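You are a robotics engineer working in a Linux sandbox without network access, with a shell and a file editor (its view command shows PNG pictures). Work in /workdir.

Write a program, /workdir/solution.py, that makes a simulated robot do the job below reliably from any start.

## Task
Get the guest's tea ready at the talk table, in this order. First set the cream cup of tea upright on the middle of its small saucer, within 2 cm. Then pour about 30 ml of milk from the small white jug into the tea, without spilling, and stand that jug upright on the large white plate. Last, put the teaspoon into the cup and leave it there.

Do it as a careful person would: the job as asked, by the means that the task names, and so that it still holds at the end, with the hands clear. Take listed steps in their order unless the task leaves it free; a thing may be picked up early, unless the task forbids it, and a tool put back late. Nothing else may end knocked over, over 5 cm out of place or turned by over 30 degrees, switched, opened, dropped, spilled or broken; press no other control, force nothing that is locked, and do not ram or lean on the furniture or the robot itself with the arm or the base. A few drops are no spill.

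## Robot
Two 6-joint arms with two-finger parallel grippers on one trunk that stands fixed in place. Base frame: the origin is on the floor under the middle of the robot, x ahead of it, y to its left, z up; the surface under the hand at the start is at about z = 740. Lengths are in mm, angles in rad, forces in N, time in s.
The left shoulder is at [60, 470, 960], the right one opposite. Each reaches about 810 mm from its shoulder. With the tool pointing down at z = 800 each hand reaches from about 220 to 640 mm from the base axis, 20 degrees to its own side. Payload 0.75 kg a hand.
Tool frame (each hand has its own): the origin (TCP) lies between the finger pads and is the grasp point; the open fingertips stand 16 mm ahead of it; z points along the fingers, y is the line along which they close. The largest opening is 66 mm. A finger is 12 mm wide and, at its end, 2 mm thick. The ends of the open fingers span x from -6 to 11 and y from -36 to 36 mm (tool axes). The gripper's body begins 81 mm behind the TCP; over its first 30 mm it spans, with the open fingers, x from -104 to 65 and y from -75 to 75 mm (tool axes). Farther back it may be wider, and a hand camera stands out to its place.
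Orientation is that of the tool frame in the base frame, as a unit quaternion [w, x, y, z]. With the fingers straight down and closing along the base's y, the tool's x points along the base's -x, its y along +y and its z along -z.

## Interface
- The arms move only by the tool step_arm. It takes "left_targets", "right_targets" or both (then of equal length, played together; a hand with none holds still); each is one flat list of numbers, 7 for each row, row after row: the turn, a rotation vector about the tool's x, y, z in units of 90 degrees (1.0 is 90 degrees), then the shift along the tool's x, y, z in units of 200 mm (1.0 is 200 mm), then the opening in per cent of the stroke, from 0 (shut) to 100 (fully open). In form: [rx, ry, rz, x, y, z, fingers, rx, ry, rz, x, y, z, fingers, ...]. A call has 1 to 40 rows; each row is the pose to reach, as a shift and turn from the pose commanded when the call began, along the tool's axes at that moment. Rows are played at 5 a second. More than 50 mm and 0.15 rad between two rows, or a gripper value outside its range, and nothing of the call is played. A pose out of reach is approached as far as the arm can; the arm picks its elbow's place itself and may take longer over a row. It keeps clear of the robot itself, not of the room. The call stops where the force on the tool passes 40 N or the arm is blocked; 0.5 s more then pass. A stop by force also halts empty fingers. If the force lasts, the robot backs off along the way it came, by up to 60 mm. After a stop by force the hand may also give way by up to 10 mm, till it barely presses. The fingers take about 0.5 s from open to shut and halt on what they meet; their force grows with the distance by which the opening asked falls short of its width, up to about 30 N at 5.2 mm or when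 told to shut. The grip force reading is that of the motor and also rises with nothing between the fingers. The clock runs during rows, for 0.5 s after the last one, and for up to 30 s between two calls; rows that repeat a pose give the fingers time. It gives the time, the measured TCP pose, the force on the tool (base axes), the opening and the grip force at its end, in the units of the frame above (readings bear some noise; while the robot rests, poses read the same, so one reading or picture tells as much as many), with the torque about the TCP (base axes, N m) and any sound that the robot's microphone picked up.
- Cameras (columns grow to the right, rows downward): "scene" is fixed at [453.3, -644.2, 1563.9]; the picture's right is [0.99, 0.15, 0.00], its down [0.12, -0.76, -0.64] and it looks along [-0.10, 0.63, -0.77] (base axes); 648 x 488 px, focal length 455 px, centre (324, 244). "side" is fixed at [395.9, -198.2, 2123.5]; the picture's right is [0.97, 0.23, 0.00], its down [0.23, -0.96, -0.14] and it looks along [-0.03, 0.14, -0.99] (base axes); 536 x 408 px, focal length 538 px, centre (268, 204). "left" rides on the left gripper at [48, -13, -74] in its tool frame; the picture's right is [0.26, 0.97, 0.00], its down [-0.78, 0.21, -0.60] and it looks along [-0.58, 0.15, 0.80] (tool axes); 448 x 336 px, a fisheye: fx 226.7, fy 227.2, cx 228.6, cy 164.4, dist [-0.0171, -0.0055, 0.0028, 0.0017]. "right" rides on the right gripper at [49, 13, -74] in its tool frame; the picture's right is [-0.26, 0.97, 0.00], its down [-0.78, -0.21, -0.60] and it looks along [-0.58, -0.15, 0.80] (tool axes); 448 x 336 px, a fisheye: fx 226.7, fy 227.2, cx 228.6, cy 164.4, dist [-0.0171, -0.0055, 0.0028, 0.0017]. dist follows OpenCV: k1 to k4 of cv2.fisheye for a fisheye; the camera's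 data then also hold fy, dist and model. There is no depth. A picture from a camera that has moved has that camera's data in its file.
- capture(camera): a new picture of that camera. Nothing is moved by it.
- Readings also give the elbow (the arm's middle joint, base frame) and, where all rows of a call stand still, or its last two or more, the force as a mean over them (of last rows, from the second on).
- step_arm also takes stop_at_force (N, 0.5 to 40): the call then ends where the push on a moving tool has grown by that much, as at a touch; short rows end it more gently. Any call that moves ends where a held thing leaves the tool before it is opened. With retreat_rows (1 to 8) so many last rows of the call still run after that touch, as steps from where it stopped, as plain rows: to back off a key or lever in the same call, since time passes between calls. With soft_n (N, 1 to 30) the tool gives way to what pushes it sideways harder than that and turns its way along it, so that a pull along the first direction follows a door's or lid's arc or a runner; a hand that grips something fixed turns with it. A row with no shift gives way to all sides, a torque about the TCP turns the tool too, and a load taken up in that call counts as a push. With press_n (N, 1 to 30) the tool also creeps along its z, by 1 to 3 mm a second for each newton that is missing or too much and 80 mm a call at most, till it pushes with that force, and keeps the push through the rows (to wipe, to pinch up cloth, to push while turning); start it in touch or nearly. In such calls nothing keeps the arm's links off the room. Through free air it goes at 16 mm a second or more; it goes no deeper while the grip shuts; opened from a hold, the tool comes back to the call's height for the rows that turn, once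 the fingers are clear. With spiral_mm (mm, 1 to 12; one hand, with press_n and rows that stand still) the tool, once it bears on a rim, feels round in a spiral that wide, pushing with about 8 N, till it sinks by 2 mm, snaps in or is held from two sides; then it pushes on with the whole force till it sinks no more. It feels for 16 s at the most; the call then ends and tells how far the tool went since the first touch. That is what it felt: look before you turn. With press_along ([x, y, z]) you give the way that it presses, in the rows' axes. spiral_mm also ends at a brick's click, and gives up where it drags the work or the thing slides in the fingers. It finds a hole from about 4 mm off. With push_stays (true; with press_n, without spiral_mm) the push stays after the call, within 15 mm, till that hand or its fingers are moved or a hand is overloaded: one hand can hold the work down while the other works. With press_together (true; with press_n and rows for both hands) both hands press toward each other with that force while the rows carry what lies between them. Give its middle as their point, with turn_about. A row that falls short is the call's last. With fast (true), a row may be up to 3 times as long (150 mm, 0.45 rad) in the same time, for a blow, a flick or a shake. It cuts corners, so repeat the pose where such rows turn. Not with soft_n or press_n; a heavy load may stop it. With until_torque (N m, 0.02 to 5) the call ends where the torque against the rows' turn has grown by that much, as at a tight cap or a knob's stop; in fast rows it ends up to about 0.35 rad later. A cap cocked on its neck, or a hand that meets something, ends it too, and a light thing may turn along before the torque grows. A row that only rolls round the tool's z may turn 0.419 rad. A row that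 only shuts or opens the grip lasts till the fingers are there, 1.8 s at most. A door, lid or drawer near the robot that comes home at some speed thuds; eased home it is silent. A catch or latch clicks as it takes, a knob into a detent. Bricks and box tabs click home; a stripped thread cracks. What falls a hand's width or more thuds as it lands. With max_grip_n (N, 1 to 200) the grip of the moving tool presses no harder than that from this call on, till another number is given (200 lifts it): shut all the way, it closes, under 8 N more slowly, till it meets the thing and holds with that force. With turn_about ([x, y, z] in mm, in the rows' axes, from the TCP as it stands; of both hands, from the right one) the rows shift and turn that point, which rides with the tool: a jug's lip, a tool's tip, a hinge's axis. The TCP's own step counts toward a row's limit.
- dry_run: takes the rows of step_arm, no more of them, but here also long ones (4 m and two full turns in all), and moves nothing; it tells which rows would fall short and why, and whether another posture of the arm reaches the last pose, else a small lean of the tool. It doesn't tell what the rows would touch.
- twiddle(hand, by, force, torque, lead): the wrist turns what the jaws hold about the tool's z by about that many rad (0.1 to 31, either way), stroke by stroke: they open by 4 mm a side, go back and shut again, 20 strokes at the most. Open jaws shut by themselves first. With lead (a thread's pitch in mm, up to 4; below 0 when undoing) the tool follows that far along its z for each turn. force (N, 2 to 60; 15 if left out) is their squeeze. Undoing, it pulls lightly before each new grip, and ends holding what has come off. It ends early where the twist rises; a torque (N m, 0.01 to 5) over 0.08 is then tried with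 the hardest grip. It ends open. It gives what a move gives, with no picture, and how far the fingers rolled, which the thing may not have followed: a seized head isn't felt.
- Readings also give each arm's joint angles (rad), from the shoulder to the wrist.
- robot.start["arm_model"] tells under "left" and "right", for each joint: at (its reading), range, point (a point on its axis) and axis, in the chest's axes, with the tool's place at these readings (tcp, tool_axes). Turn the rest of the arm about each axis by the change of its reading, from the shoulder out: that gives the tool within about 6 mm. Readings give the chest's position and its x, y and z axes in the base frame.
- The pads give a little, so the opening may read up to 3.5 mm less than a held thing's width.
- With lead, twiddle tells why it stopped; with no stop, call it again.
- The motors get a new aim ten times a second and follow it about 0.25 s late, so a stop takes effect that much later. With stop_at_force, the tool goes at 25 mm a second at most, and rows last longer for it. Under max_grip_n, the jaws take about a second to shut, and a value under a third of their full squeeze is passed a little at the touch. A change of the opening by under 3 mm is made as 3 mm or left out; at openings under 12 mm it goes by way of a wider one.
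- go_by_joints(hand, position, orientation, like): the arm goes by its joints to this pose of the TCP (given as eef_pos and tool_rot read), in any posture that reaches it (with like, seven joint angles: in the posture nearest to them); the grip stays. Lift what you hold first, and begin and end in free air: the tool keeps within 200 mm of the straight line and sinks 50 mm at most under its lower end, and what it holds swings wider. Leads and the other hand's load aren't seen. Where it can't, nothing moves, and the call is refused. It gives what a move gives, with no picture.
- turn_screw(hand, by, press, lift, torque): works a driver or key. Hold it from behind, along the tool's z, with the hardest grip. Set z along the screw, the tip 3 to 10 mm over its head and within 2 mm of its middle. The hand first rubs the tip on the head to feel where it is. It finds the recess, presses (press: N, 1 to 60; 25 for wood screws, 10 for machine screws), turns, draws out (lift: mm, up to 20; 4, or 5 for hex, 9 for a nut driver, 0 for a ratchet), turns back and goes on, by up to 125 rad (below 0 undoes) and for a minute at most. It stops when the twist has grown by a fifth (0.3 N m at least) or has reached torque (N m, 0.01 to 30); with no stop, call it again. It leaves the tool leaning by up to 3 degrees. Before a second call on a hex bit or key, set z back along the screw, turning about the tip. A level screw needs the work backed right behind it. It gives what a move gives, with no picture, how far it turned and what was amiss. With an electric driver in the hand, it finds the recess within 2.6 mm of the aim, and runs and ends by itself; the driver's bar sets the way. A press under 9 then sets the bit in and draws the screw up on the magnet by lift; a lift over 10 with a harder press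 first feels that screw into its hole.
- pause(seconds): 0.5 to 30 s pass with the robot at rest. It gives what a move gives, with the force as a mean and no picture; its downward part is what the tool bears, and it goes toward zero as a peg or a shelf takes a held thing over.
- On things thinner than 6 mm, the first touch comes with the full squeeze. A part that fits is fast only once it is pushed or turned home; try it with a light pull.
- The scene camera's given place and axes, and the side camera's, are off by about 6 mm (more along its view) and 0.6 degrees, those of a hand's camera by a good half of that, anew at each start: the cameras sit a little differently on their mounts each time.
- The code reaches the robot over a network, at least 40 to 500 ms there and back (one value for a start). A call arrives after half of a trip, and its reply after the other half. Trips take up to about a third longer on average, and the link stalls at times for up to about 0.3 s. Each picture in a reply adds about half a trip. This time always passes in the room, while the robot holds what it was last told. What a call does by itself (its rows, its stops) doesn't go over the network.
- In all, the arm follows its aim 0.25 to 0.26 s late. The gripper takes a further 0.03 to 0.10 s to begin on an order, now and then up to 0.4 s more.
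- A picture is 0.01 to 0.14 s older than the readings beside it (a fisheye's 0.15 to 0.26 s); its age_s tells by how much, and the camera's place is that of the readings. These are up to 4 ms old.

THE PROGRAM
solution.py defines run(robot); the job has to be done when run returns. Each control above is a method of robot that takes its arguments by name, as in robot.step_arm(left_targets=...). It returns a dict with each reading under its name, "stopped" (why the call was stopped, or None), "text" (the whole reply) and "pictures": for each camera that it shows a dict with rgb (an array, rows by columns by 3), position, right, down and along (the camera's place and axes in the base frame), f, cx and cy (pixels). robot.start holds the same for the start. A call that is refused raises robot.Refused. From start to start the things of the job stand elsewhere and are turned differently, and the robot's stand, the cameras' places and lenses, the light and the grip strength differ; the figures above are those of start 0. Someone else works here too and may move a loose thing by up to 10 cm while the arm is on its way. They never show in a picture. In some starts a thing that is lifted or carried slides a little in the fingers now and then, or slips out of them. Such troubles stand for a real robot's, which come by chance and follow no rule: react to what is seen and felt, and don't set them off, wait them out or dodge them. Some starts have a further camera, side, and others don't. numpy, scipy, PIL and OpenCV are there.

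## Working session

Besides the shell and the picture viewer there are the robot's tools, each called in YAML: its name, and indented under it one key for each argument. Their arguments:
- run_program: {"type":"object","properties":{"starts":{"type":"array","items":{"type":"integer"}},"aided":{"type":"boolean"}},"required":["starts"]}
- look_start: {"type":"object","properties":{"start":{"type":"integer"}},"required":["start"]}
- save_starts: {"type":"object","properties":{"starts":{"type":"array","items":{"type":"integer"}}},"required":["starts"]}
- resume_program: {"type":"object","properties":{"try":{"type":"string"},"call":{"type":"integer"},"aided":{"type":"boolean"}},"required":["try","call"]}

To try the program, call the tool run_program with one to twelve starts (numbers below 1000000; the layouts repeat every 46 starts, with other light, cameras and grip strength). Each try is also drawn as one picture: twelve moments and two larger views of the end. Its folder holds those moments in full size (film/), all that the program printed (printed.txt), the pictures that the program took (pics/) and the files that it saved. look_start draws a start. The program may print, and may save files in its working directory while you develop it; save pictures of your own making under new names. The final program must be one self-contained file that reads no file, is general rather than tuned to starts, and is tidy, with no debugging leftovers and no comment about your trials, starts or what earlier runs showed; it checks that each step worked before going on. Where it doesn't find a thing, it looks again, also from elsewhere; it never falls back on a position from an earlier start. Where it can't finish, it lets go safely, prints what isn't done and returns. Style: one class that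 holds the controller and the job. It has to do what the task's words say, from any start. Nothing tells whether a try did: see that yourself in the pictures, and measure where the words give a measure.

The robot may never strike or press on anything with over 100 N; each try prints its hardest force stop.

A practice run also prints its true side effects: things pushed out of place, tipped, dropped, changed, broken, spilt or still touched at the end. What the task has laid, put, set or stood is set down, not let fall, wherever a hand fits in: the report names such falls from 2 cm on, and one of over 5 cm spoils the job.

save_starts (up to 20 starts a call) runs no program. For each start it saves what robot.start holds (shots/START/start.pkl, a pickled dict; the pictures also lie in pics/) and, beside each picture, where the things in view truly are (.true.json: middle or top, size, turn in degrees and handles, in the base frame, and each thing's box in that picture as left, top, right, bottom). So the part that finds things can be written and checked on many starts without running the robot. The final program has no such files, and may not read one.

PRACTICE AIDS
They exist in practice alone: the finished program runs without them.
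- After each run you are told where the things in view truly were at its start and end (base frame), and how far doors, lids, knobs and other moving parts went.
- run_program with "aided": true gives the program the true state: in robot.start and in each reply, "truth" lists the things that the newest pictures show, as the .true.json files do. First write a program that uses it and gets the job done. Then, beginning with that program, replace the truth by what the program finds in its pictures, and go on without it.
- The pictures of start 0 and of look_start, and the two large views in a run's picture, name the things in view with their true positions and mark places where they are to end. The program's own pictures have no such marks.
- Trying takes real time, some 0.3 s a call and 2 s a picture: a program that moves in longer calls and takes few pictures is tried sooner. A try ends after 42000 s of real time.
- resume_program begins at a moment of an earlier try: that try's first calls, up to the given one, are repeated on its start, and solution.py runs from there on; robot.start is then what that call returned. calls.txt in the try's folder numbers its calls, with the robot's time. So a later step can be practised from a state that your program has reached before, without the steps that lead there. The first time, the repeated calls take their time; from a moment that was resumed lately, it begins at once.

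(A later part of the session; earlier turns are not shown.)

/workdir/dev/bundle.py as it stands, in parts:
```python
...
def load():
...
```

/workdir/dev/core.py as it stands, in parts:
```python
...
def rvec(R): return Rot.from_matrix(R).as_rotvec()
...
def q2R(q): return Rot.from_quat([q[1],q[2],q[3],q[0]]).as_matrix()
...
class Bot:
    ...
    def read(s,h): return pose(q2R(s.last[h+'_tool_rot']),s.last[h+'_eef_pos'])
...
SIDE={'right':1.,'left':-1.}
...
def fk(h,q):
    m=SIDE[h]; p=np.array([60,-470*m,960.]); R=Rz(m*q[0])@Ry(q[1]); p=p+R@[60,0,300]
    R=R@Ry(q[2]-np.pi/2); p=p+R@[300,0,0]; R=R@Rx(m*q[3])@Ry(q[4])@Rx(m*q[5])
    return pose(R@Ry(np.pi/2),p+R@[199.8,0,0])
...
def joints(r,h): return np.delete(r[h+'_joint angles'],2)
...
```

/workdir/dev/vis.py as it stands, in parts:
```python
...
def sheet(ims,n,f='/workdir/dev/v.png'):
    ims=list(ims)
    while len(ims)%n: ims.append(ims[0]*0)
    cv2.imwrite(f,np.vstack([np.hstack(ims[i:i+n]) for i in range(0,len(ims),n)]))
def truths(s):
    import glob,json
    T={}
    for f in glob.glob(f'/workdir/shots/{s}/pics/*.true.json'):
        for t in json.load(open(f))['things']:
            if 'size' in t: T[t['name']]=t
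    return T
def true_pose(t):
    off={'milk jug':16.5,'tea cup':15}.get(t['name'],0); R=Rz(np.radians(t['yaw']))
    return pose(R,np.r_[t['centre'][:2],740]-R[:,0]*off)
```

```bash
cd /workdir; cat dev/bundle2.py dev/t5.py dev/t8.py dev/t3.py dev/e2.py dev/sheet.py dev/showlog.py; cat shots/0/pics/000_scene.true.json | head -c 3000
```

```text
import sys,pickle; sys.path.insert(0,'/workdir/dev')
from vis import draw,sheet,truths,true_pose,SIDE
import bundle
for f in('src/a_geom.py','src/b_vision.py','dev/shapes_dev.py'): exec(open('/workdir/'+f).read())
np.set_printoptions(suppress=True,linewidth=200,precision=2)
def lines(v,ms,par,T,w,sp=3.):
    out={}
    for k in ms:
        Tw=v.poses[k]@pose(p=[par[k][-1],0,0]); L=outline(ms[k],Tw,v.pic,T,sp); ok=in_sight(w,L.uv)&((L.points-T[:3,3])@T[:3,2]>10)
        for o in('milk jug','tea cup'):
            if o!=k and len(ok): B=inverse(v.poses[o]); ok&=~behind(ms[o],apply(B,L.points),apply(B,T[:3,3]),3)
        if ok.sum()>=8: out[k]=(Tw,part_of(L,ok))
    return out
def search(v,ms,par,w):
    T=v.T0; rng=np.random.default_rng(0); s0=np.r_[[.025]*3,[5]*3] if v.cam in SIDE else np.r_[[.008]*3,[5]*3]; C=np.diag(s0**2)
    for reach in(5,3,3,2,2,1,1,0,0):
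        Ls=[L for _,L in lines(v,ms,par,T,w,5.).values()]
        if not Ls: return T
        X,uv,n,po=[np.concatenate([getattr(L,a) for L in Ls]) for a in('points','uv','normal','polarity')]
        J=np.stack([(project(v.pic,nudged(T,e*1e-4),X)-uv)/1e-4 for e in np.eye(6)],-1)
        S=rng.multivariate_normal(np.zeros(6),C,2500); cur=twist_between(v.T0,T)
        sc=edge_support(w,reach,uv+(S@J.reshape(-1,6).T).reshape(len(S),-1,2),n,po).mean(1)*40-.5*(((S+cur)/s0)**2).sum(1)*.5
        top=S[np.argsort(-sc)[:40]]; T=nudged(T,top[:5].mean(0)); D=top-top[:5].mean(0); C=D.T@D/len(D)*1.3+np.diag((s0*.02)**2)
    return T
def mk(v):
    w=make_view(v.cam,v.pic); w.blind=v.pic['mask']>.5; return w
if __name__=='__main__':
    V=bundle.load(); par={k:np.r_[m[1],m[2]] for k,m in MODELS.items()}; build=lambda k,p:MODELS[k][0](p[:-1]); p0=np.concatenate(list(par.values()))
    if len(sys.argv)>1: par=pickle.load(open('dev/bundle2.pkl','rb'))[0]
    ms={k:build(k,par[k]) for k in par}
    for v in V:
        del v.img; v.w=mk(v); v.T=search(v,ms,par,v.w); v.w.maps=v.w.spread=v.w.rgb=None
    off={}; n=0
    for k in par: off[k]=n; n+=len(par[k])
    for it,reach in enumerate([4,3,3,3,3,2.5,2.5,2,2,2,2]):
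        ms={k:build(k,par[k]) for k in par}; dm={k:[build(k,par[k]+.05*np.eye(len(par[k]))[j]) for j in range(len(par[k])-1)] for k in par}
        H=np.diag(np.full(n,1/1.**2)); g=-(np.concatenate(list(par.values()))-p0)/1.**2; back=[]; res=[]
        for v in V:
            A=[np.zeros((1,6))];B=[np.zeros((1,n))];r=[[0.]];W=[[0.]]
            for k,(Tw,L) in lines(v,ms,par,v.T,v.w).items():
                X,uv,nn=L.points,L.uv,L.normal; d,w=nearest_edges(v.w,uv,nn,L.polarity,reach)
                Gx=np.stack([((project(v.pic,v.T,X+.01*e)-uv)*nn).sum(1)/.01 for e in np.eye(3)],1)
                A.append(-np.c_[np.cross(X-v.T[:3,3],Gx),Gx]); b=np.zeros((len(X),n)); eye=(inverse(Tw)@v.T)[:3,3]; X0=silhouette(ms[k].pieces[L.index],eye)[0]
                for j,m2 in enumerate(dm[k]): b[:,off[k]+j]=(((silhouette(m2.pieces[L.index],eye)[0]-X0)@Tw[:3,:3].T)*Gx).sum(1)/.05
                b[:,off[k]+len(par[k])-1]=Gx@Tw[:3,0]; B.append(b); r.append(d); W.append(w/(1+(d/(reach*.5))**2)**2)
            A,B,r,W=np.vstack(A),np.vstack(B),np.concatenate(r),np.concatenate(W)*.3
            pr=np.r_[[1/.04**2]*3,[1/6.**2]*3] if v.cam in SIDE else np.r_[[1/.01**2]*3,[1/6.**2]*3]
            cur=twist_between(v.T0,v.T); v.H=(A.T*W)@A
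            Ci=np.linalg.inv(v.H+np.diag(pr)); a=(A.T*W)@r-pr*cur; AB=(A.T*W)@B; v.C=Ci; v.q=W.mean()/.3
            if it>1 and v.q>.4: H+=(B.T*W)@B-AB.T@Ci@AB; g+=(B.T*W)@r-AB.T@Ci@a
            back.append((Ci,a,AB)); res.append(v.q)
        dp=np.linalg.solve(H,g)*(it>1)*1.3
        for k in par: par[k]=par[k]+dp[off[k]:off[k]+len(par[k])]
        for v,(Ci,a,AB) in zip(V,back): v.T=nudged(v.T,Ci@(a-AB@dp))
    print(it,np.percentile(res,[10,50,90]),np.abs(dp).max(),flush=True)
    for k in par: print(k,par[k])
    ms={k:build(k,par[k]) for k in par}; o=[]
    for k,c in(('milk jug',6),('tea cup',12)):
        a=[v for v in V if v.e and (v.e['tag']==k or k=='milk jug' and v.e['tag'][:3]=='jug')]
        for v in a[1::len(a)//c][:c]:
            o.append(draw(v.pic,[(lines(v,ms,par,v.T,v.w)[k][1].uv,(0,0,255))],size=300))
    sheet(o,6)
    for v in V: del v.w
    pickle.dump((par,V),open('dev/bundle2.pkl','wb'))
from bundle2 import *
import core
from scipy.optimize import least_squares
par,V=pickle.load(open('dev/bundle2.pkl','rb'))
def frames(h,q):
    m=SIDE[h]; p=np.array([60,-470*m,960.]); R=rot_z(m*q[0]); ax=[m*UP,R[:,1],R[:,1]]; pts=[p,p]; R=R@rot_y(q[1]); p=p+R@[60,0,300]; pts.append(p)
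    R=R@rot_y(q[2]-np.pi/2); p=p+R@[300,0,0]; ax.append(m*R[:,0]); R=R@rot_x(m*q[3]); ax.append(R[:,1]); R=R@rot_y(q[4]); ax.append(m*R[:,0]); return np.array(ax),np.array(pts+[p]*3)
def torque(h,q):
    ax,pts=frames(h,q); T=core.fk(h,q); ms=[(1,.9,(pts[1]+pts[2])/2),(2,.9,(pts[2]+pts[3])/2),(5,.9,T[:3,3]-T[:3,2]*120-T[:3,0]*12)]
    return np.array([sum(m*ax[j]@np.cross(c-pts[j],-UP)*9.81e-3 for l,m,c in ms if l>=j) for j in range(6)])
G={}
for v in V:
    if v.cam in SIDE and v.q>.5: G.setdefault((v.s,v.cam),[]).append(v)
for (s,h),vs in G.items():
    D=[]
    for v in vs:
        q=core.joints(v.e['r'],h); Tr=core.fk(h,q); Tr=pose(core.q2R(v.e['r'][h+'_tool_rot']),v.e['r'][h+'_eef_pos']); ax,pts=frames(h,q); c=v.T0[:3,3]
        J=np.r_[ax.T*DEG,np.cross(ax,c-pts).T*DEG]; M=np.zeros((6,6)); M[:3,:3]=Tr[:3,:3]*DEG; M[3:,3:]=Tr[:3,:3]
        qc=core.ik(h,v.e['cmd'][h],q); e=np.degrees(q-qc)
        D.append((J,M,twist_between(v.T0,v.T),np.linalg.inv(v.H+np.eye(6)*1e-6)+np.diag(np.r_[[.002]*3,[.5]*3]**2),torque(h,q),e))
    for name,use,sp in(('off',0,0.01),('off+play.2',0,.2),('off+play.4',0,.4),('off+flex',1,.01),('off+flex+play.2',1,.2),('off+flex+play.4',1,.4)):
        pr=np.r_[[.6]*3,[1.5]*3,[.35]*3,[3]*3,np.array([.01,.2,.3,1,1,1])*(use+1e-3)]
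        H=np.diag(1/pr**2); g=np.zeros(18); ld=0; rr=0
        for J,M,t,C,tq,e in D:
            A=np.c_[J,M,J*tq]; C=C+J@J.T*sp**2; W=np.linalg.inv(C); H+=A.T@W@A; g+=A.T@W@t; ld+=np.linalg.slogdet(C)[1]; rr+=t@W@t
        x=np.linalg.solve(H,g); nll=.5*(rr-g@x+ld+np.linalg.slogdet(H)[1]+2*np.log(pr).sum())
        R=np.array([t-np.c_[J,M,J*tq]@x for J,M,t,C,tq,e in D])
        if name=='off+flex+play.2': print('\n',s,h,len(D),'off',x[:6],'mount',x[6:12],'flex',x[13:],'res deg/mm',np.degrees(np.median(np.linalg.norm(R[:,:3],axis=1))).round(2),np.median(np.linalg.norm(R[:,3:],axis=1)).round(2))
        print(name,round(nll),end='; ')
from bundle2 import *
import core
np.set_printoptions(precision=2)
def camtool(r,h,pic): return inverse(pose(core.q2R(r[h+'_tool_rot']),r[h+'_eef_pos']))@stated_pose(pic)
def fingers(p,w=66):
    x1,x2,zt,xb,y0,xa,ya,xc,yc,yb,yt=p; H=w/2; out=[]; u=np.linspace(0,1,40)
    for s in(1,-1):
        E1=np.linspace([x2,H+yt,zt],[xb,H+yb,-50],60)[1:]; E2=np.linspace([x1,H+yt,zt],[x2,H+yt,zt],12)[1:-1]
        E3=CubicSpline([0,.5,1],[[x1,H+y0,zt],[xa,H+ya,-8],[xc,H+yc,-30]])(u)[:1:-1]
        out+=[band(E*[1,s,1],0,(s,),(1,)) for E in(E3,E2,E1)]
    return Record(pieces=np.vstack(out),shows=lambda P,n,pc,eye:np.ones(len(P),bool))
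p=np.array([9.4,0,16,-24,1.5,15,10,21,18.,6.7,.2]); p0=p.copy(); V=[]
for s in range(36):
    r=pickle.load(open(f'shots/{s}/start.pkl','rb'))
    for h in SIDE:
        pic=r['pictures'][h]; V.append(Record(pic=pic,h=h,T0=camtool(r,h,pic),w=make_view(h,pic),ws=[(66,make_view(h,pic))]))
print([np.mean([v.T0 for v in V if v.h==h],0)[:3].round(3).tolist() for h in SIDE],np.std([v.T0 for v in V if v.h=='right'],0)[:3,3])
LL=[e for e in pickle.load(open('runs/006_start1/log.pkl','rb')) if e['kind']=='pic']
for h,i in(('right',0),('left',6)): V.append(Record(pic=LL[i]['pic'],h=h,T0=camtool(LL[i]['r'],h,LL[i]['pic']),w=make_view(h,LL[i]['pic']),ws=[(e['r'][h+'_grip_width'],make_view(h,e['pic'])) for e in LL[i:i+3]]*6))
for v in V:
    v.T=v.T0.copy(); rng=np.random.default_rng(0); s0=np.r_[[.004]*3,[3]*3]; C=np.diag(s0**2); m=fingers(p)
    for reach in(5,3,2,1,1):
        L=outline(m,np.eye(4),v.pic,v.T); J=np.stack([(project(v.pic,nudged(v.T,e*1e-4),L.points)-L.uv)/1e-4 for e in np.eye(6)],-1); S=rng.multivariate_normal(np.zeros(6),C,1500)
        sc=edge_support(v.w,reach,L.uv+(S@J.reshape(-1,6).T).reshape(len(S),-1,2),L.normal,L.polarity).mean(1)*40-.25*(((S+twist_between(v.T0,v.T))/s0)**2).sum(1)
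        top=S[np.argsort(-sc)[:30]]; v.T=nudged(v.T,top[:5].mean(0)); D=top-top[:5].mean(0); C=D.T@D/len(D)*1.3+np.diag((s0*.02)**2)
    v.w=None
    for _,w in v.ws: w.maps=w.rgb=None; w.planes=np.dstack([np.clip(blur(w.grey,.6),0,250)/4,0*w.grey])
for it,reach in enumerate([6,5,4,3,3,3,2,2,2,2,2,2,2]):
    MS={w:(fingers(p,w),[fingers(p+.05*e,w) for e in np.eye(11)]) for w in{w for v in V for w,_ in v.ws}}; H=np.eye(11)/4; g=-(p-p0)/4; back=[]; q=[]
    for v in V:
        rows=[]
        for w,vw in v.ws:
            m,dm=MS[w]; L=outline(m,np.eye(4),v.pic,v.T); L=part_of(L,in_sight(vw,L.uv)); X,uv,nn=L.points,L.uv,L.normal; d,c=nearest_edges(vw,uv,nn,L.polarity,reach)
            Gx=np.stack([((project(v.pic,v.T,X+.01*e)-uv)*nn).sum(1)/.01 for e in np.eye(3)],1); A=-np.c_[np.cross(X-v.T[:3,3],Gx),Gx]
            rows.append((A,np.stack([((m2.pieces[L.index,:3]-m.pieces[L.index,:3])*Gx).sum(1)/.05 for m2 in dm],1),d,c/(1+(d/(reach*.5))**2)**2*.3))
        A,B,d,W=[np.concatenate(x) for x in zip(*rows)]
        pr=np.r_[[1/.004**2]*3,[1/2.5**2]*3]; Ci=np.linalg.inv((A.T*W)@A+np.diag(pr)); a=(A.T*W)@d-pr*twist_between(v.T0,v.T); AB=(A.T*W)@B
        H+=(B.T*W)@B-AB.T@Ci@AB; g+=(B.T*W)@d-AB.T@Ci@a; back.append((Ci,a,AB)); q.append(W.mean()/.3); v.L=L
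    dp=np.linalg.solve(H,g); p=p+dp
    for v,(Ci,a,AB) in zip(V,back): v.T=nudged(v.T,Ci@(a-AB@dp))
print(p,np.percentile(q,[0,10,50,90])); D=np.array([twist_between(v.T0,v.T) for v in V]); D[:,:3]/=DEG; print(D.mean(0),D.std(0),np.sqrt(np.diag(back[0][0])),D[[0,1,2,3,10,11,40,41]])
sheet([draw(v.pic,[(v.L.uv,(0,0,255))],box=(224,200,190),size=400) for v in V[2:5]],3)
from vis import *
def view(p,X,span,n=300):
    T=campose(p); z=X-T[:3,3]; f=n*np.linalg.norm(z)/span; z=unit(z); x=unit(np.cross(z,[0,0,1.])); R=np.c_[x,np.cross(z,x),z]
    u,v=np.meshgrid(np.arange(n)-n/2,np.arange(n)-n/2); D=np.stack([u/f,v/f,np.ones_like(u)],-1)@R.T
    m=project(p,T,T[:3,3]+D*100).astype(np.float32); return cv2.remap(p['rgb'][:,:,::-1],m[...,0],m[...,1],cv2.INTER_CUBIC)
if __name__=='__main__':
  o=[]
  for tag,sp,k in(('teaspoon',170,12),('tea cup',150,12)):
    a=[]
    for s in(1,5,20):
        for e in pickle.load(open(f'runs/005_start{s}/log.pkl','rb')):
            if e['kind']=='pic' and e['tag']==tag and (tag=='teaspoon' or e['cam']=='right' or len(a)%2==0 or 1): a.append(view(e['pic'],np.array(truths(s)[tag]['centre']),sp))
    o+=a[::max(1,len(a)//k)][:k] if tag=='teaspoon' else (a[5:7]+a[12:14]+a[-2:]+a[0:12:2])[:k]
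  sheet(o,6)
def run(robot):
    b=Bot(robot); rng=np.random.default_rng(int(abs(robot.start['left_eef_pos'][0])*10))
    try:
        b.jump('left',pose(toolR(-20,90),[330,330,1000])); b.jump('right',pose(toolR(20,90),[330,-330,1000])); b.pause()
        b.snap('scene'); b.snap('left'); b.snap('right')
        tr={n:b.truth(n) for n in['tea cup','saucer','milk jug','side plate','teaspoon']}
        def clear(T):
            pts=np.array([[x,y,z] for x in(-104,-50,0,65) for y in(-75,0,75) for z in(-81,-120)]+[[0,y,z] for y in(-40,0,40) for z in(16,-20,-50)])@T[:3,:3].T+T[:3,3]
            for n,r,z in[('tea cup',85,835),('saucer',80,785),('milk jug',85,865),('side plate',110,785),('teaspoon',90,780)]:
                if((np.hypot(*(pts[:,:2]-tr[n]['centre'][:2]).T)<r)&(pts[:,2]<z)).any(): return False
            return pts[:,2].min()>775 and not((pts[:,0]>590)&(pts[:,2]<915)&(np.abs(pts[:,1]+140)<150)).any() and not((pts[:,0]<215)&(pts[:,2]<930)).any()
        for h,names in[('left',['tea cup']*5+['teaspoon']*4+['saucer']*2),('right',['milk jug']*5+['tea cup']*2+['teaspoon']*3+['saucer']*2+['side plate']*2)]:
            for n in names:
                for k in range(3000):
                    az=rng.uniform(-110,110)+SIDE[h]*35; R=toolR(az,rng.uniform(50,115),0)
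                    d=rng.uniform(125,170) if n in('tea cup','teaspoon','milk jug') and k<1500 else rng.uniform(170,260)
                    T=pose(R,np.array(tr[n]['centre'])-R@(np.array([48,0,-74])+d*np.array([-.5,0,.866])))
                    q=ik(h,T); T2=T.copy(); T2[2,3]=max(T[2,3],945); q2=ik(h,T2)
                    if goodq(q) and goodq(q2) and clear(T) and clear(T2): break
                else: continue
                goq(b,h,q2); b.move(h,T,hold=3); b.snap(h,n); b.move(h,T2,hold=2)
                if rng.random()<.3: b.snap(h,'high')
            goq(b,h,ik(h,pose(toolR(20*SIDE[h],90),[330,-330*SIDE[h],1000])))
    finally: b.save()
import sys,pickle,cv2,numpy as np
L=[e for e in pickle.load(open(sys.argv[1]+'/log.pkl','rb')) if e['kind']=='pic']
idx=eval(sys.argv[2]); sc=float(sys.argv[3]); n=int(sys.argv[4])
ims=[]
for i in idx:
    im=cv2.resize(L[i]['pic']['rgb'][:,:,::-1],(int(448*sc),int(336*sc)),interpolation=cv2.INTER_CUBIC); cv2.putText(im,f"{i} {L[i]['tag']}",(5,15),0,0.5,(0,0,255),1); ims.append(im)
while len(ims)%n: ims.append(ims[0]*0)
cv2.imwrite('/workdir/dev/v.png',np.vstack([np.hstack(ims[i:i+n]) for i in range(0,len(ims),n)]))
import sys; sys.path.insert(0,'/workdir/dev')
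from core import *
np.set_printoptions(suppress=True,linewidth=200)
L=pickle.load(open(sys.argv[1]+'/log.pkl','rb'))
for e in L:
    if e['kind']=='move':
        h=e['h']; r=e['r']; T=pose(q2R(r[h+'_tool_rot']),r[h+'_eef_pos'])
        extra=[l for l in r['text'].split('\n') if not any(k in l for k in ['time_s','eef_pos','tool_rot','contact_f','ft_torque','grip_w','finger_f','joint angles','elbow:','chest','allow a turn','mean force'])]
        print(r['time_s'],h[0],np.round(e['cmd'][:3,3]),np.round(T[:3,3]-e['cmd'][:3,3],1),np.round(np.degrees(rvec(T[:3,:3]@e['cmd'][:3,:3].T)),1),r[h+'_contact_force'],np.round(np.delete(r[h+'_joint angles'],2),2),extra or '')
{"time_s": 0.0, "things": [{"name": "tea cup", "centre": [474.0, 136.0, 777.0], "size": [117.0, 87.0, 73.0], "yaw": -90.0, "tilt": 0, "foot_top_z": [740.0, 813.0], "box": [369, 173, 407, 219]}, {"name": "saucer", "centre": [475.0, -15.0, 751.0], "size": [132.0, 129.0, 21.0], "yaw": 10.0, "tilt": 0, "foot_top_z": [740.0, 761.0], "box": [351, 233, 411, 280]}, {"name": "milk jug", "centre": [550.0, -186.0, 790.0], "size": [115.0, 75.0, 100.0], "yaw": 90.0, "tilt": 0, "foot_top_z": [740.0, 840.0], "handles": [[549.0, -133.0, 804.0]], "box": [394, 289, 436, 354]}, {"name": "side plate", "centre": [303.0, -314.0, 750.0], "size": [200.0, 197.0, 20.0], "yaw": -90.0, "tilt": 0, "foot_top_z": [740.0, 760.0], "box": [221, 323, 330, 427]}, {"name": "teaspoon", "centre": [254.0, -26.0, 747.0], "size": [140.0, 29.0, 14.0], "yaw": 145.0, "tilt": 0, "foot_top_z": [740.0, 754.0], "handles": [[270.0, -37.0, 747.0]], "box": [261, 233, 305, 270]}, {"name": "mist colour leaf", "centre": [450.0, 328.0, 742.0], "handles": [[420.0, 267.0, 742.0]], "moves": "turns", "axis": [0.0, -0.01, 1.0], "pivot": [477.0, 384.0, 742.0], "now": 0.0, "shut_open":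 [0.0, 360.0], "box": [363, 145, 402, 177]}, {"name": "dove colour leaf", "centre": [436.0, 338.0, 742.0], "handles": [[390.0, 287.0, 742.0]], "moves": "turns", "axis": [0.0, -0.01, 1.0], "pivot": [477.0, 384.0, 743.0], "now": 0.0, "shut_open": [0.0, 360.0], "box": [364, 146, 402, 171]}, {"name": "salt colour leaf", "centre": [466.0, 323.0, 742.0], "handles": [[454.0, 256.0, 741.0]], "moves": "turns", "axis": [0.0, -0.01, 1.0], "pivot": [477.0, 384.0, 742.0], "now": 0.0, "shut_open": [0.0, 360.0], "box": [378, 145, 402, 175]}, {"name": "paper colour leaf", "centre": [424.0, 351.0, 743.0], "handles": [[367.0, 315.0, 743.0]], "moves": "turns", "axis": [0.0, -0.01, 1.0], "pivot": [477.0, 384.0, 743.0], "now": 0.0, "shut_open": [0.0, 360.0], "box": [369, 140, 400, 160]}, {"name": "cloud colour leaf", "centre": [484.0, 322.0, 741.0], "handles": [[491.0, 255.0, 741.0]], "moves": "turns", "axis": [0.0, -0.01, 1.0], "pivot": [477.0, 384.0, 742.0], "now": 0.0, "shut_open": [0.0, 360.0], "box": [392, 144, 404, 180]}, {"name": "cool whites fan deck cover", "centre": [417.0, 368.0, 743.0], "handles": [[352.0, 350.0, 743.0]], "moves": "turns", "axis": [0.0, -0.01, 1.0], "pivot": [477.0, 384.0, 743.0], "now": 0.0, "shut_open": [0.0, 360.0], "box": [360, 140, 398, 154]}, {"name": "cool whites fan deck", "centre": [417.0, 368.0, 743.0], "size": [148.0, 50.0, 6.0], "yaw": -165.0, "tilt": 0, "foot_top_z": [740.0, 747.0]}, {"name": "frost colour leaf", "centre": [500.0, 326.0, 741.0], "handles": [[526.0, 263.0, 741.0]], "moves": "turns", "axis": [0.0, -0.01, 1.0], "pivot": [477.0, 384.0, 741.0], "now": -0.0, "shut_open": [0.0, 360.0], "box": [396, 143, 418, 181]}, {"name": "tall glass", "centre": [646.0, -136.0, 815.0], "size": [75.0, 73.0, 150.0], "yaw": -90.0, "tilt": 0, "foot_top_z": [740.0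, 890.0], "box": [445, 258, 500, 329]}, {"name": "snow
```

View /workdir/start0/pics/000_scene.png

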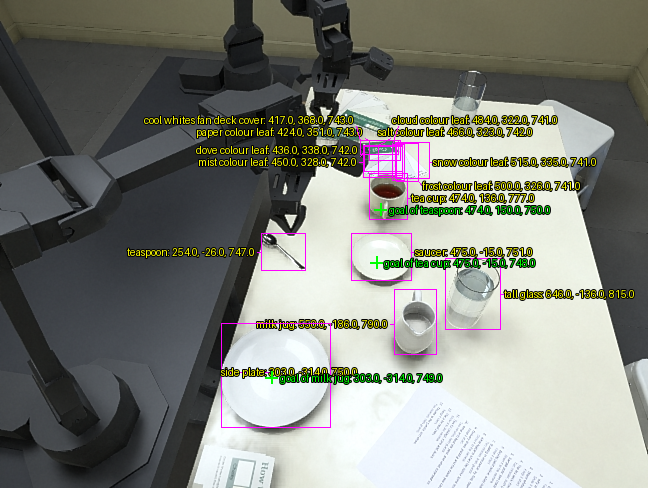

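```bash
cd /workdir; export OMP_NUM_THREADS=1; cat > dev/t9.py <<'E'
from vis import *
import collections
S={'l':np.array([60,470]),'r':np.array([60,-470])}; oth=collections.defaultdict(list)
for s in range(36):
    T=truths(s); o=f'{s:2d}'
    for n in('tea cup','saucer','milk jug','side plate','teaspoon'):
        p=true_pose(T[n])[:2,3]; o+=f" {n[-3:]} ({p[0]:3.0f},{p[1]:4.0f})"
        if n in('tea cup','saucer','teaspoon'): o+=f" L{np.linalg.norm(p-S['l']):3.0f}"
        o+=f" R{np.linalg.norm(p-S['r']):3.0f}"
        if n=='milk jug': d=S['r']-p; o+=f" h{(T[n]['yaw']-np.degrees(np.arctan2(d[1],d[0]))+180)%360-180:4.0f}"
        if n=='teaspoon': o+=f" y{T[n]['yaw']:4.0f}"
    print(o)
    for n,t in T.items(): oth[n].append(t['centre']+t['size'])
for n,v in oth.items():
    v=np.array(v); print(n,len(v),v[:,:2].min(0),v[:,:2].max(0),v[:,3:].max(0))
E
python3 dev/t9.py
```

```text
 0 cup (474, 151) L523 R746 cer (475, -15) L638 R616 jug (550,-202) R558 h-119 ate (303,-314) R289 oon (254, -26) L533 R485 y 145
 1 cup (519, 225) L520 R833 cer (512,  31) L630 R675 jug (593,-150) R622 h -96 ate (344,-250) R359 oon (347, -37) L583 R519 y  81
 2 cup (538, 178) L560 R805 cer (442,  17) L593 R619 jug (588,-176) R604 h -55 ate (381,-258) R385 oon (286,  -3) L524 R519 y -75
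 3 cup (408, 212) L433 R766 cer (503, -10) L653 R639 jug (561,-304) R528 h 180 ate (338,-232) R366 oon (341,  -2) L549 R546 y   7
 4 cup (579, 165) L602 R820 cer (550, -30) L700 R659 jug (631,-296) R596 h -44 ate (393,-308) R370 oon (340,  65) L492 R604 y -74
 5 cup (382, 154) L451 R702 cer (549, -27) L697 R660 jug (627,-204) R627 h -96 ate (404,-262) R402 oon (349, -40) L586 R518 y-121
 6 cup (316, 123) L431 R646 cer (517,-113) L741 R580 jug (604,-355) R556 h -55 ate (351,-342) R318 oon (342,-133) L666 R439 y-169
 7 cup (491, 150) L537 R755 cer (611, -60) L765 R687 jug (618,-244) R602 h -30 ate (387,-261) R388 oon (336, -24) L566 R524 y -86
 8 cup (581, 111) L633 R780 cer (517, -46) L689 R623 jug (649,-355) R600 h -54 ate (390,-316) R364 oon (368, -31) L588 R536 y -33
 9 cup (467, 185) L497 R771 cer (517,  20) L641 R670 jug (525,-151) R564 h  -8 ate (293,-260) R314 oon (248,  20) L488 R525 y -45
10 cup (324, 191) L384 R712 cer (573,  25) L679 R713 jug (514,-296) R486 h  69 ate (340,-283) R337 oon (325, -60) L593 R488 y 104
11 cup (419, 179) L462 R742 cer (436,   5) L598 R606 jug (584, -29) R685 h-139 ate (377,-253) R384 oon (288, -30) L550 R496 y -93
12 cup (320, 259) L335 R774 cer (554,  89) L624 R746 jug (562,-126) R609 h-119 ate (368,-160) R437 oon (304,  23) L509 R550 y -25
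13 cup (553, 210) L557 R840 cer (552,  21) L666 R695 jug (614,-262) R591 h  81 ate (416,-237) R425 oon (353, 141) L441 R678 y 112
14 cup (327, 120) L440 R648 cer (468,-115) L713 R541 jug (596,-281) R569 h  73 ate (377,-313) R354 oon (346,-100) L638 R468 y  98
15 cup (515, 201) L529 R811 cer (583,  26) L686 R721 jug (642,-173) R654 h-119 ate (419,-250) R421 oon (395,  95) L503 R657 y -51
16 cup (423, 121) L504 R694 cer (451, -73) L669 R557 jug (595,-129) R634 h-121 ate (367,-323) R340 oon (301,  39) L494 R563 y-114
17 cup (506, 158) L544 R770 cer (514, -56) L695 R614 jug (611,-332) R568 h 168 ate (411,-262) R408 oon (362,  -1) L560 R558 y-107
18 cup (455, 147) L510 R733 cer (426, -61) L645 R549 jug (577,-218) R575 h  -4 ate (348,-308) R330 oon (278, -70) L582 R456 y -75
19 cup (313, 223) L354 R738 cer (477, 145) L529 R743 jug (459,-170) R499 h  60 ate (292,-219) R342 oon (266,  17) L498 R529 y -49
20 cup (403, 194) L440 R747 cer (504,  19) L633 R660 jug (534,-159) R567 h-137 ate (319,-212) R366 oon (296,  33) L497 R556 y  84
21 cup (493, 151) L538 R757 cer (479, -62) L677 R585 jug (627,-234) R614 h  54 ate (431,-318) R401 oon (336, -16) L559 R531 y -71
22 cup (353, 198) L400 R729 cer (582,  43) L674 R732 jug (564,-214) R565 h -45 ate (334,-229) R365 oon (299,   7) L521 R534 y 121
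23 cup (424, 166) L474 R733 cer (440, -22) L622 R587 jug (589,-286) R560 h  24 ate (344,-246) R362 oon (308,  78) L464 R602 y  79
24 cup (335, 229) L366 R751 cer (534, 154) L570 R784 jug (620,-258) R599 h-176 ate (420,-188) R457 oon (353,  66) L499 R611 y  26
25 cup (259, 159) L369 R660 cer (405, -29) L607 R560 jug (479,-162) R520 h  40 ate (310,-250) R333 oon (243, -65) L565 R444 y 124
26 cup (330, 156) L414 R682 cer (553,  19) L668 R694 jug (572,-242) R560 h 151 ate (348,-284) R343 oon (292, -51) L570 R479 y -98
27 cup (364, 188) L415 R725 cer (508,  56) L610 R691 jug (517,-219) R522 h 170 ate (287,-223) R335 oon (301,  20) L510 R546 y -16
28 cup (337, 164) L413 R692 cer (498, -32) L666 R619 jug (525,-319) R489 h 173 ate (335,-315) R316 oon (236,  41) L464 R540 y  98
29 cup (302, 158) L395 R673 cer (429, -84) L666 R534 jug (534,-264) R517 h  96 ate (333,-339) R303 oon (281,-123) L633 R411 y  96
30 cup (357, 105) L471 R647 cer (452, -59) L658 R568 jug (521,-269) R503 h  27 ate (309,-264) R323 oon (291, -65) L583 R466 y   0
31 cup (494, 223) L499 R818 cer (500,  19) L630 R658 jug (625,-180) R635 h  11 ate (414,-255) R414 oon (377,   7) L561 R573 y  88
32 cup (317, 212) L364 R729 cer (470, -29) L646 R602 jug (518,-290) R492 h -10 ate (283,-248) R315 oon (305,  14) L518 R542 y 100
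33 cup (433, 184) L470 R753 cer (436, -37) L631 R573 jug (594,-248) R578 h 161 ate (399,-246) R406 oon (298,  68) L467 R588 y -99
34 cup (395, 136) L473 R692 cer (538,  24) L654 R687 jug (574,-314) R537 h-134 ate (376,-270) R374 oon (282,  99) L432 R611 y -90
35 cup (418, 195) L451 R755 cer (511,  10) L644 R659 jug (527,-279) R504 h  73 ate (362,-218) R393 oon (343,  58) L500 R599 y 164
tea cup 36 [259.  90.] [581. 244.] [117.  87.  73.]
saucer 36 [ 405. -115.] [611. 154.] [132. 129.  21.]
milk jug 36 [ 461. -344.] [643. -13.] [115.  75. 100.]
side plate 36 [ 283. -342.] [ 431. -160.] [200. 197.  20.]
teaspoon 36 [ 236. -133.] [395. 141.] [140.  29.  14.]
cool whites fan deck 19 [417. 318.] [517. 418.] [148.  50.   6.]
tall glass 12 [ 646. -186.] [746. -86.] [ 75.  73. 150.]
mixed whites fan deck 10 [307. 365.] [407. 465.] [155.  50.  11.]
```

```bash
cd /workdir; export OMP_NUM_THREADS=1; cat > dev/t10.py <<'E'
from vis import *
E=[];o=[]
for s in range(36):
    r=pickle.load(open(f'shots/{s}/start.pkl','rb'))
    for h in SIDE:
        q=joints(r,h); T=fk(h,q); E.append(np.r_[T[:3,3]-r[h+'_eef_pos'],np.degrees(np.linalg.norm(rvec(T[:3,:3].T@q2R(r[h+'_tool_rot'])))),q,r[h+'_eef_pos']])
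    o.append(r['chest position'])
E=np.array(E); np.set_printoptions(suppress=True,precision=2,linewidth=200); print(E.min(0),E.max(0),np.min(o,0),np.max(o,0),sep='\n'); print(r.keys(), r['right_joint angles'],r['right_tool_rot'],r['pictures']['right']['position'],r['pictures']['right']['along'])
print(r['arm_model']['right'])
ims=[]
for s in (1,2,3,4,5,6,7,8,9,10,11,12):
    r=pickle.load(open(f'shots/{s}/start.pkl','rb')); ims.append(cv2.resize(r['pictures']['scene']['rgb'][:,:,::-1],(432,325),interpolation=cv2.INTER_AREA)); print(s,'tall glass' in truths(s),end=' ')
sheet(ims,4)
E
python3 dev/t10.py
```

```text
[  -0.48   -0.71   -1.      0.02   -0.67   -0.08    0.63   -0.      1.49   -0.67  266.1  -234.2  1007.1 ]
[   0.69    0.88    0.52    0.24    1.07    0.71    1.58    0.      1.85    1.07  424.8   761.1  1139.8 ]
[ -0.1  -0.2 959.8]
[  0.3   0.2 960.2]
dict_keys(['stopped', 'text', 'time_s', 'left_eef_pos', 'left_tool_rot', 'left_contact_force', 'left_ft_torque', 'left_grip_width', 'left_finger_force', 'left_joint angles', 'left_elbow', 'right_eef_pos', 'right_tool_rot', 'right_contact_force', 'right_ft_torque', 'right_grip_width', 'right_finger_force', 'right_joint angles', 'right_elbow', 'chest position', 'chest axes', 'pictures', 'arm_model']) [0.93, 0.412, 0.0, 1.138, 0.002, 1.606, 0.929] [-0.004, -0.001, 1.0, -0.005] [ 293.7  -78.1 1091.4] [ 0.57 -0.16 -0.81]
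{'at': [0.93044, 0.41225, 0.0, 1.13795, 0.00122, 1.6064, 0.92817], 'range': [[-3.05433, 3.05433], [-1.81514, 1.22173], [0.0, 0.0], [0.03491, 3.10669], [-3.05433, 3.05433], [-1.8326, 2.19911], [-3.05433, 3.05433]], 'point': [[60.0, -470.0, -48.1], [60.0, -470.0, 0.0], [60.0, -470.0, 0.0], [164.4, -329.9, 251.0], [283.9, -169.5, 255.1], [343.6, -89.3, 257.2], [342.6, -90.5, 152.5]], 'axis': [[0.0, 0.0, 1.0], [-0.8019, 0.5974, 0.0], [0.0, 0.0, 0.0], [-0.8019, 0.5974, 0.0], [0.5973, 0.8018, 0.0207], [-0.8019, 0.5974, 0.0011], [-0.0098, -0.0113, -0.9999]], 'slides': [False, False, False, False, False, False, False], 'tcp': [341.7, -91.6, 57.5], 'tool_axes': [[-1.0, -0.0015, 0.0091], [-0.0016, 0.9999, -0.0113], [-0.009, -0.0113, -0.9999]]}
1 False 2 False 3 True 4 False 5 False 6 False 7 False 8 False 9 True 10 False 11 True 12 True 
```

View /workdir/dev/v.png

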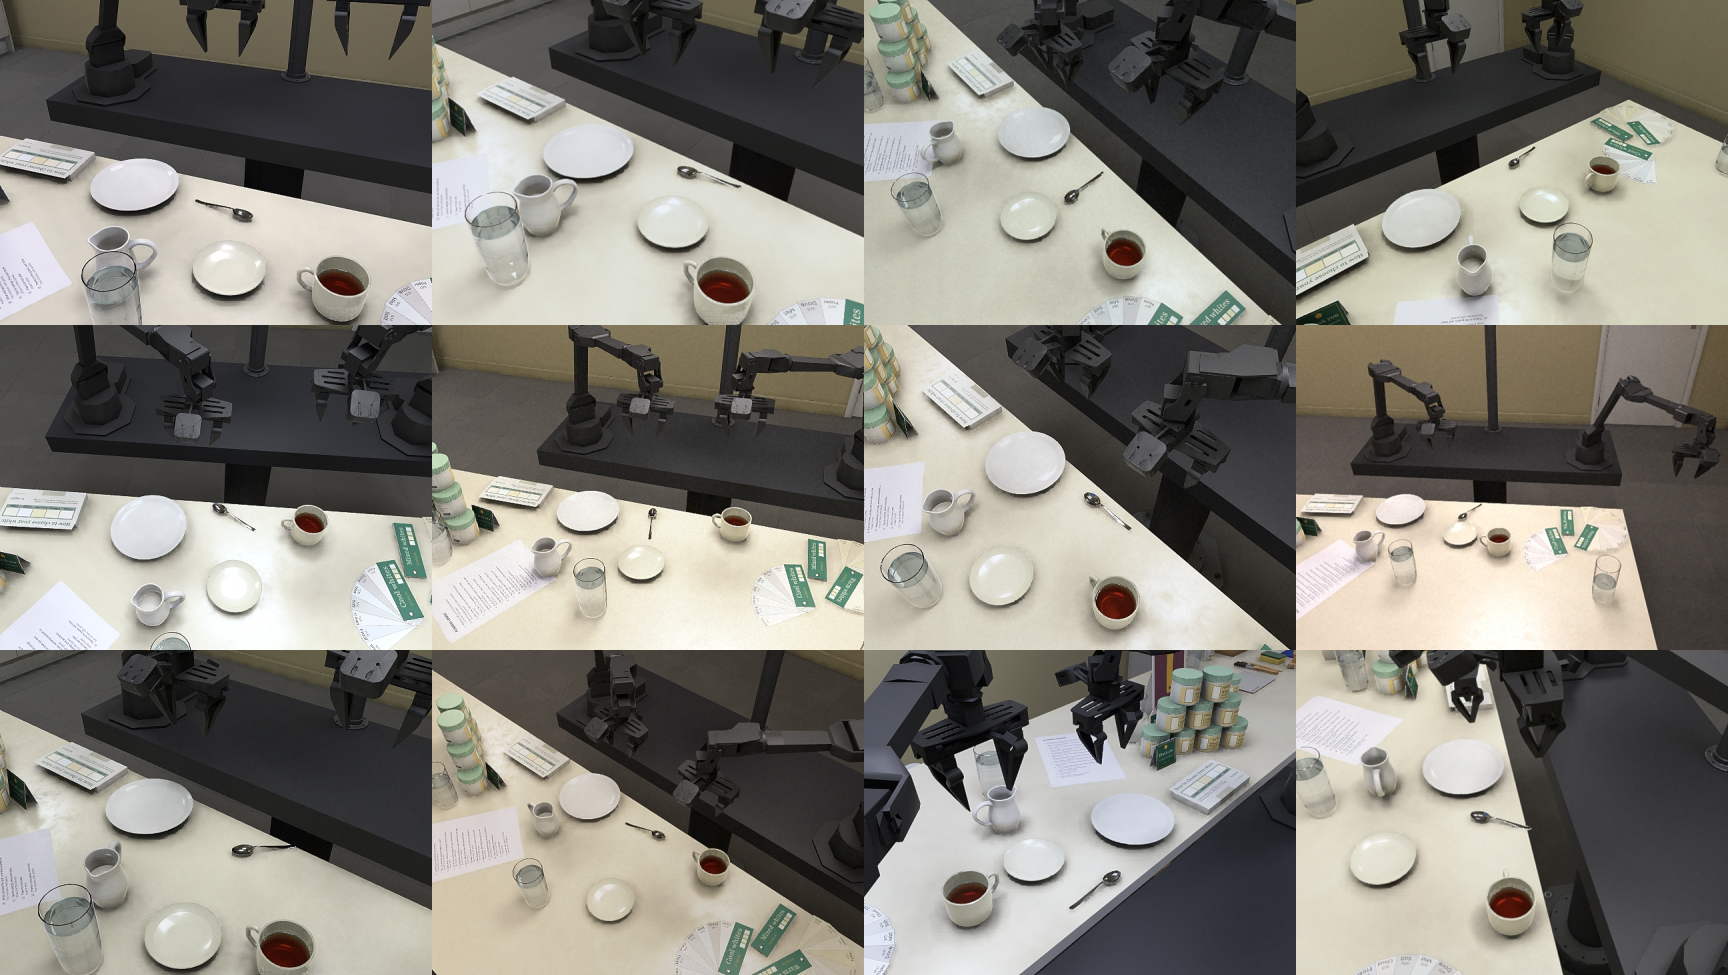

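```bash
cd /workdir; cat > src/a_geom.py <<'E'
"""Tea service: cup on its saucer, 30 ml of milk, jug on the plate, spoon in the cup.

Outlines of the things are matched to the edges in each picture. One filter estimates from
these matches where the things are and how far the cameras and the arms are off their readings.
Lengths are in mm and angles in rad. A pose is a 4 x 4 matrix; most helpers also take stacks.
"""
from types import SimpleNamespace as Record

import cv2
import numpy as np
from scipy.interpolate import CubicSpline, PchipInterpolator
from scipy.spatial.transform import Rotation

DEG = np.pi / 180
UP = np.array([0.0, 0.0, 1.0])
TABLE = 740.0


# ---------------------------------------------------------------- poses

def norm(v):
    return np.linalg.norm(v, axis=-1)


def unit(v):
    return v / (norm(v)[..., None] + 1e-12)


def rot(v):
    return cv2.Rodrigues(np.asarray(v, float))[0]


def rot_about(axis, angle):
    i, j = (axis + 1) % 3, (axis + 2) % 3
    R = np.zeros(np.shape(angle) + (3, 3))
    R[..., axis, axis] = 1
    R[..., i, i] = R[..., j, j] = np.cos(angle)
    R[..., j, i], R[..., i, j] = np.sin(angle), -np.sin(angle)
    return R


def rot_x(angle):
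    return rot_about(0, angle)


def rot_y(angle):
    return rot_about(1, angle)


def rot_z(angle):
    return rot_about(2, angle)


def rot_vector(R):
    return Rotation.from_matrix(R).as_rotvec()


def transposed(R):
    return np.swapaxes(R, -1, -2)


def pose(R=np.eye(3), p=(0, 0, 0)):
    T = np.zeros(np.broadcast_shapes(R.shape[:-2], np.shape(p)[:-1]) + (4, 4))
    T[..., :3, :3], T[..., :3, 3], T[..., 3, 3] = R, p, 1
    return T


def inverse(T):
    R = transposed(T[..., :3, :3])
    return pose(R, -(R @ T[..., :3, 3:])[..., 0])


def apply(T, points):
    points = np.asarray(points, float)
    shift = T[..., :3, 3] if points.ndim == 1 else T[..., None, :3, 3]
    return points @ transposed(T[..., :3, :3]) + shift


def shifted(T, by):
    return pose(T[..., :3, :3], T[..., :3, 3] + by)


def nudged(T, twist):
    """T turned about its own origin and shifted, both in the axes it is given in."""
    return pose(rot(twist[:3]) @ T[:3, :3], T[:3, 3] + twist[3:])


def twist_between(A, B):
    return np.r_[rot_vector(B[:3, :3] @ A[:3, :3].T), B[:3, 3] - A[:3, 3]]


def heading(v):
    return np.arctan2(v[..., 1], v[..., 0])


def level(a):
    return np.stack([np.cos(a), np.sin(a), 0 * a], -1)


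def wrap(a):
    return (a + np.pi) % (2 * np.pi) - np.pi


def tilt_of(T):
    return np.arccos(np.clip(T[..., 2, 2], -1, 1))


def pointing(azimuth, pitch):
    """Tool axes with level jaws, the fingers heading to azimuth and pitch below level."""
    return rot_z(azimuth) @ rot_y(pitch + np.pi / 2)


def grid(*axes):
    return [axis.ravel() for axis in np.meshgrid(*axes, indexing="ij")]


def eased(count):
    return (1 - np.cos(np.linspace(0, np.pi, count + 1))) / 2
E
python3 - <<'E'
s=open('/workdir/src/b_vision.py').read() 
print(len(s))
E
head -5 src/b_vision.py; grep -n "pictures$" src/*.py
```

```text
8299

# ---------------------------------------------------------------- pictures

def stated_pose(picture):
    u, _, v = np.linalg.svd(np.c_[picture["right"], picture["down"], picture["along"]])
src/b_vision.py:2:# ---------------------------------------------------------------- pictures
```

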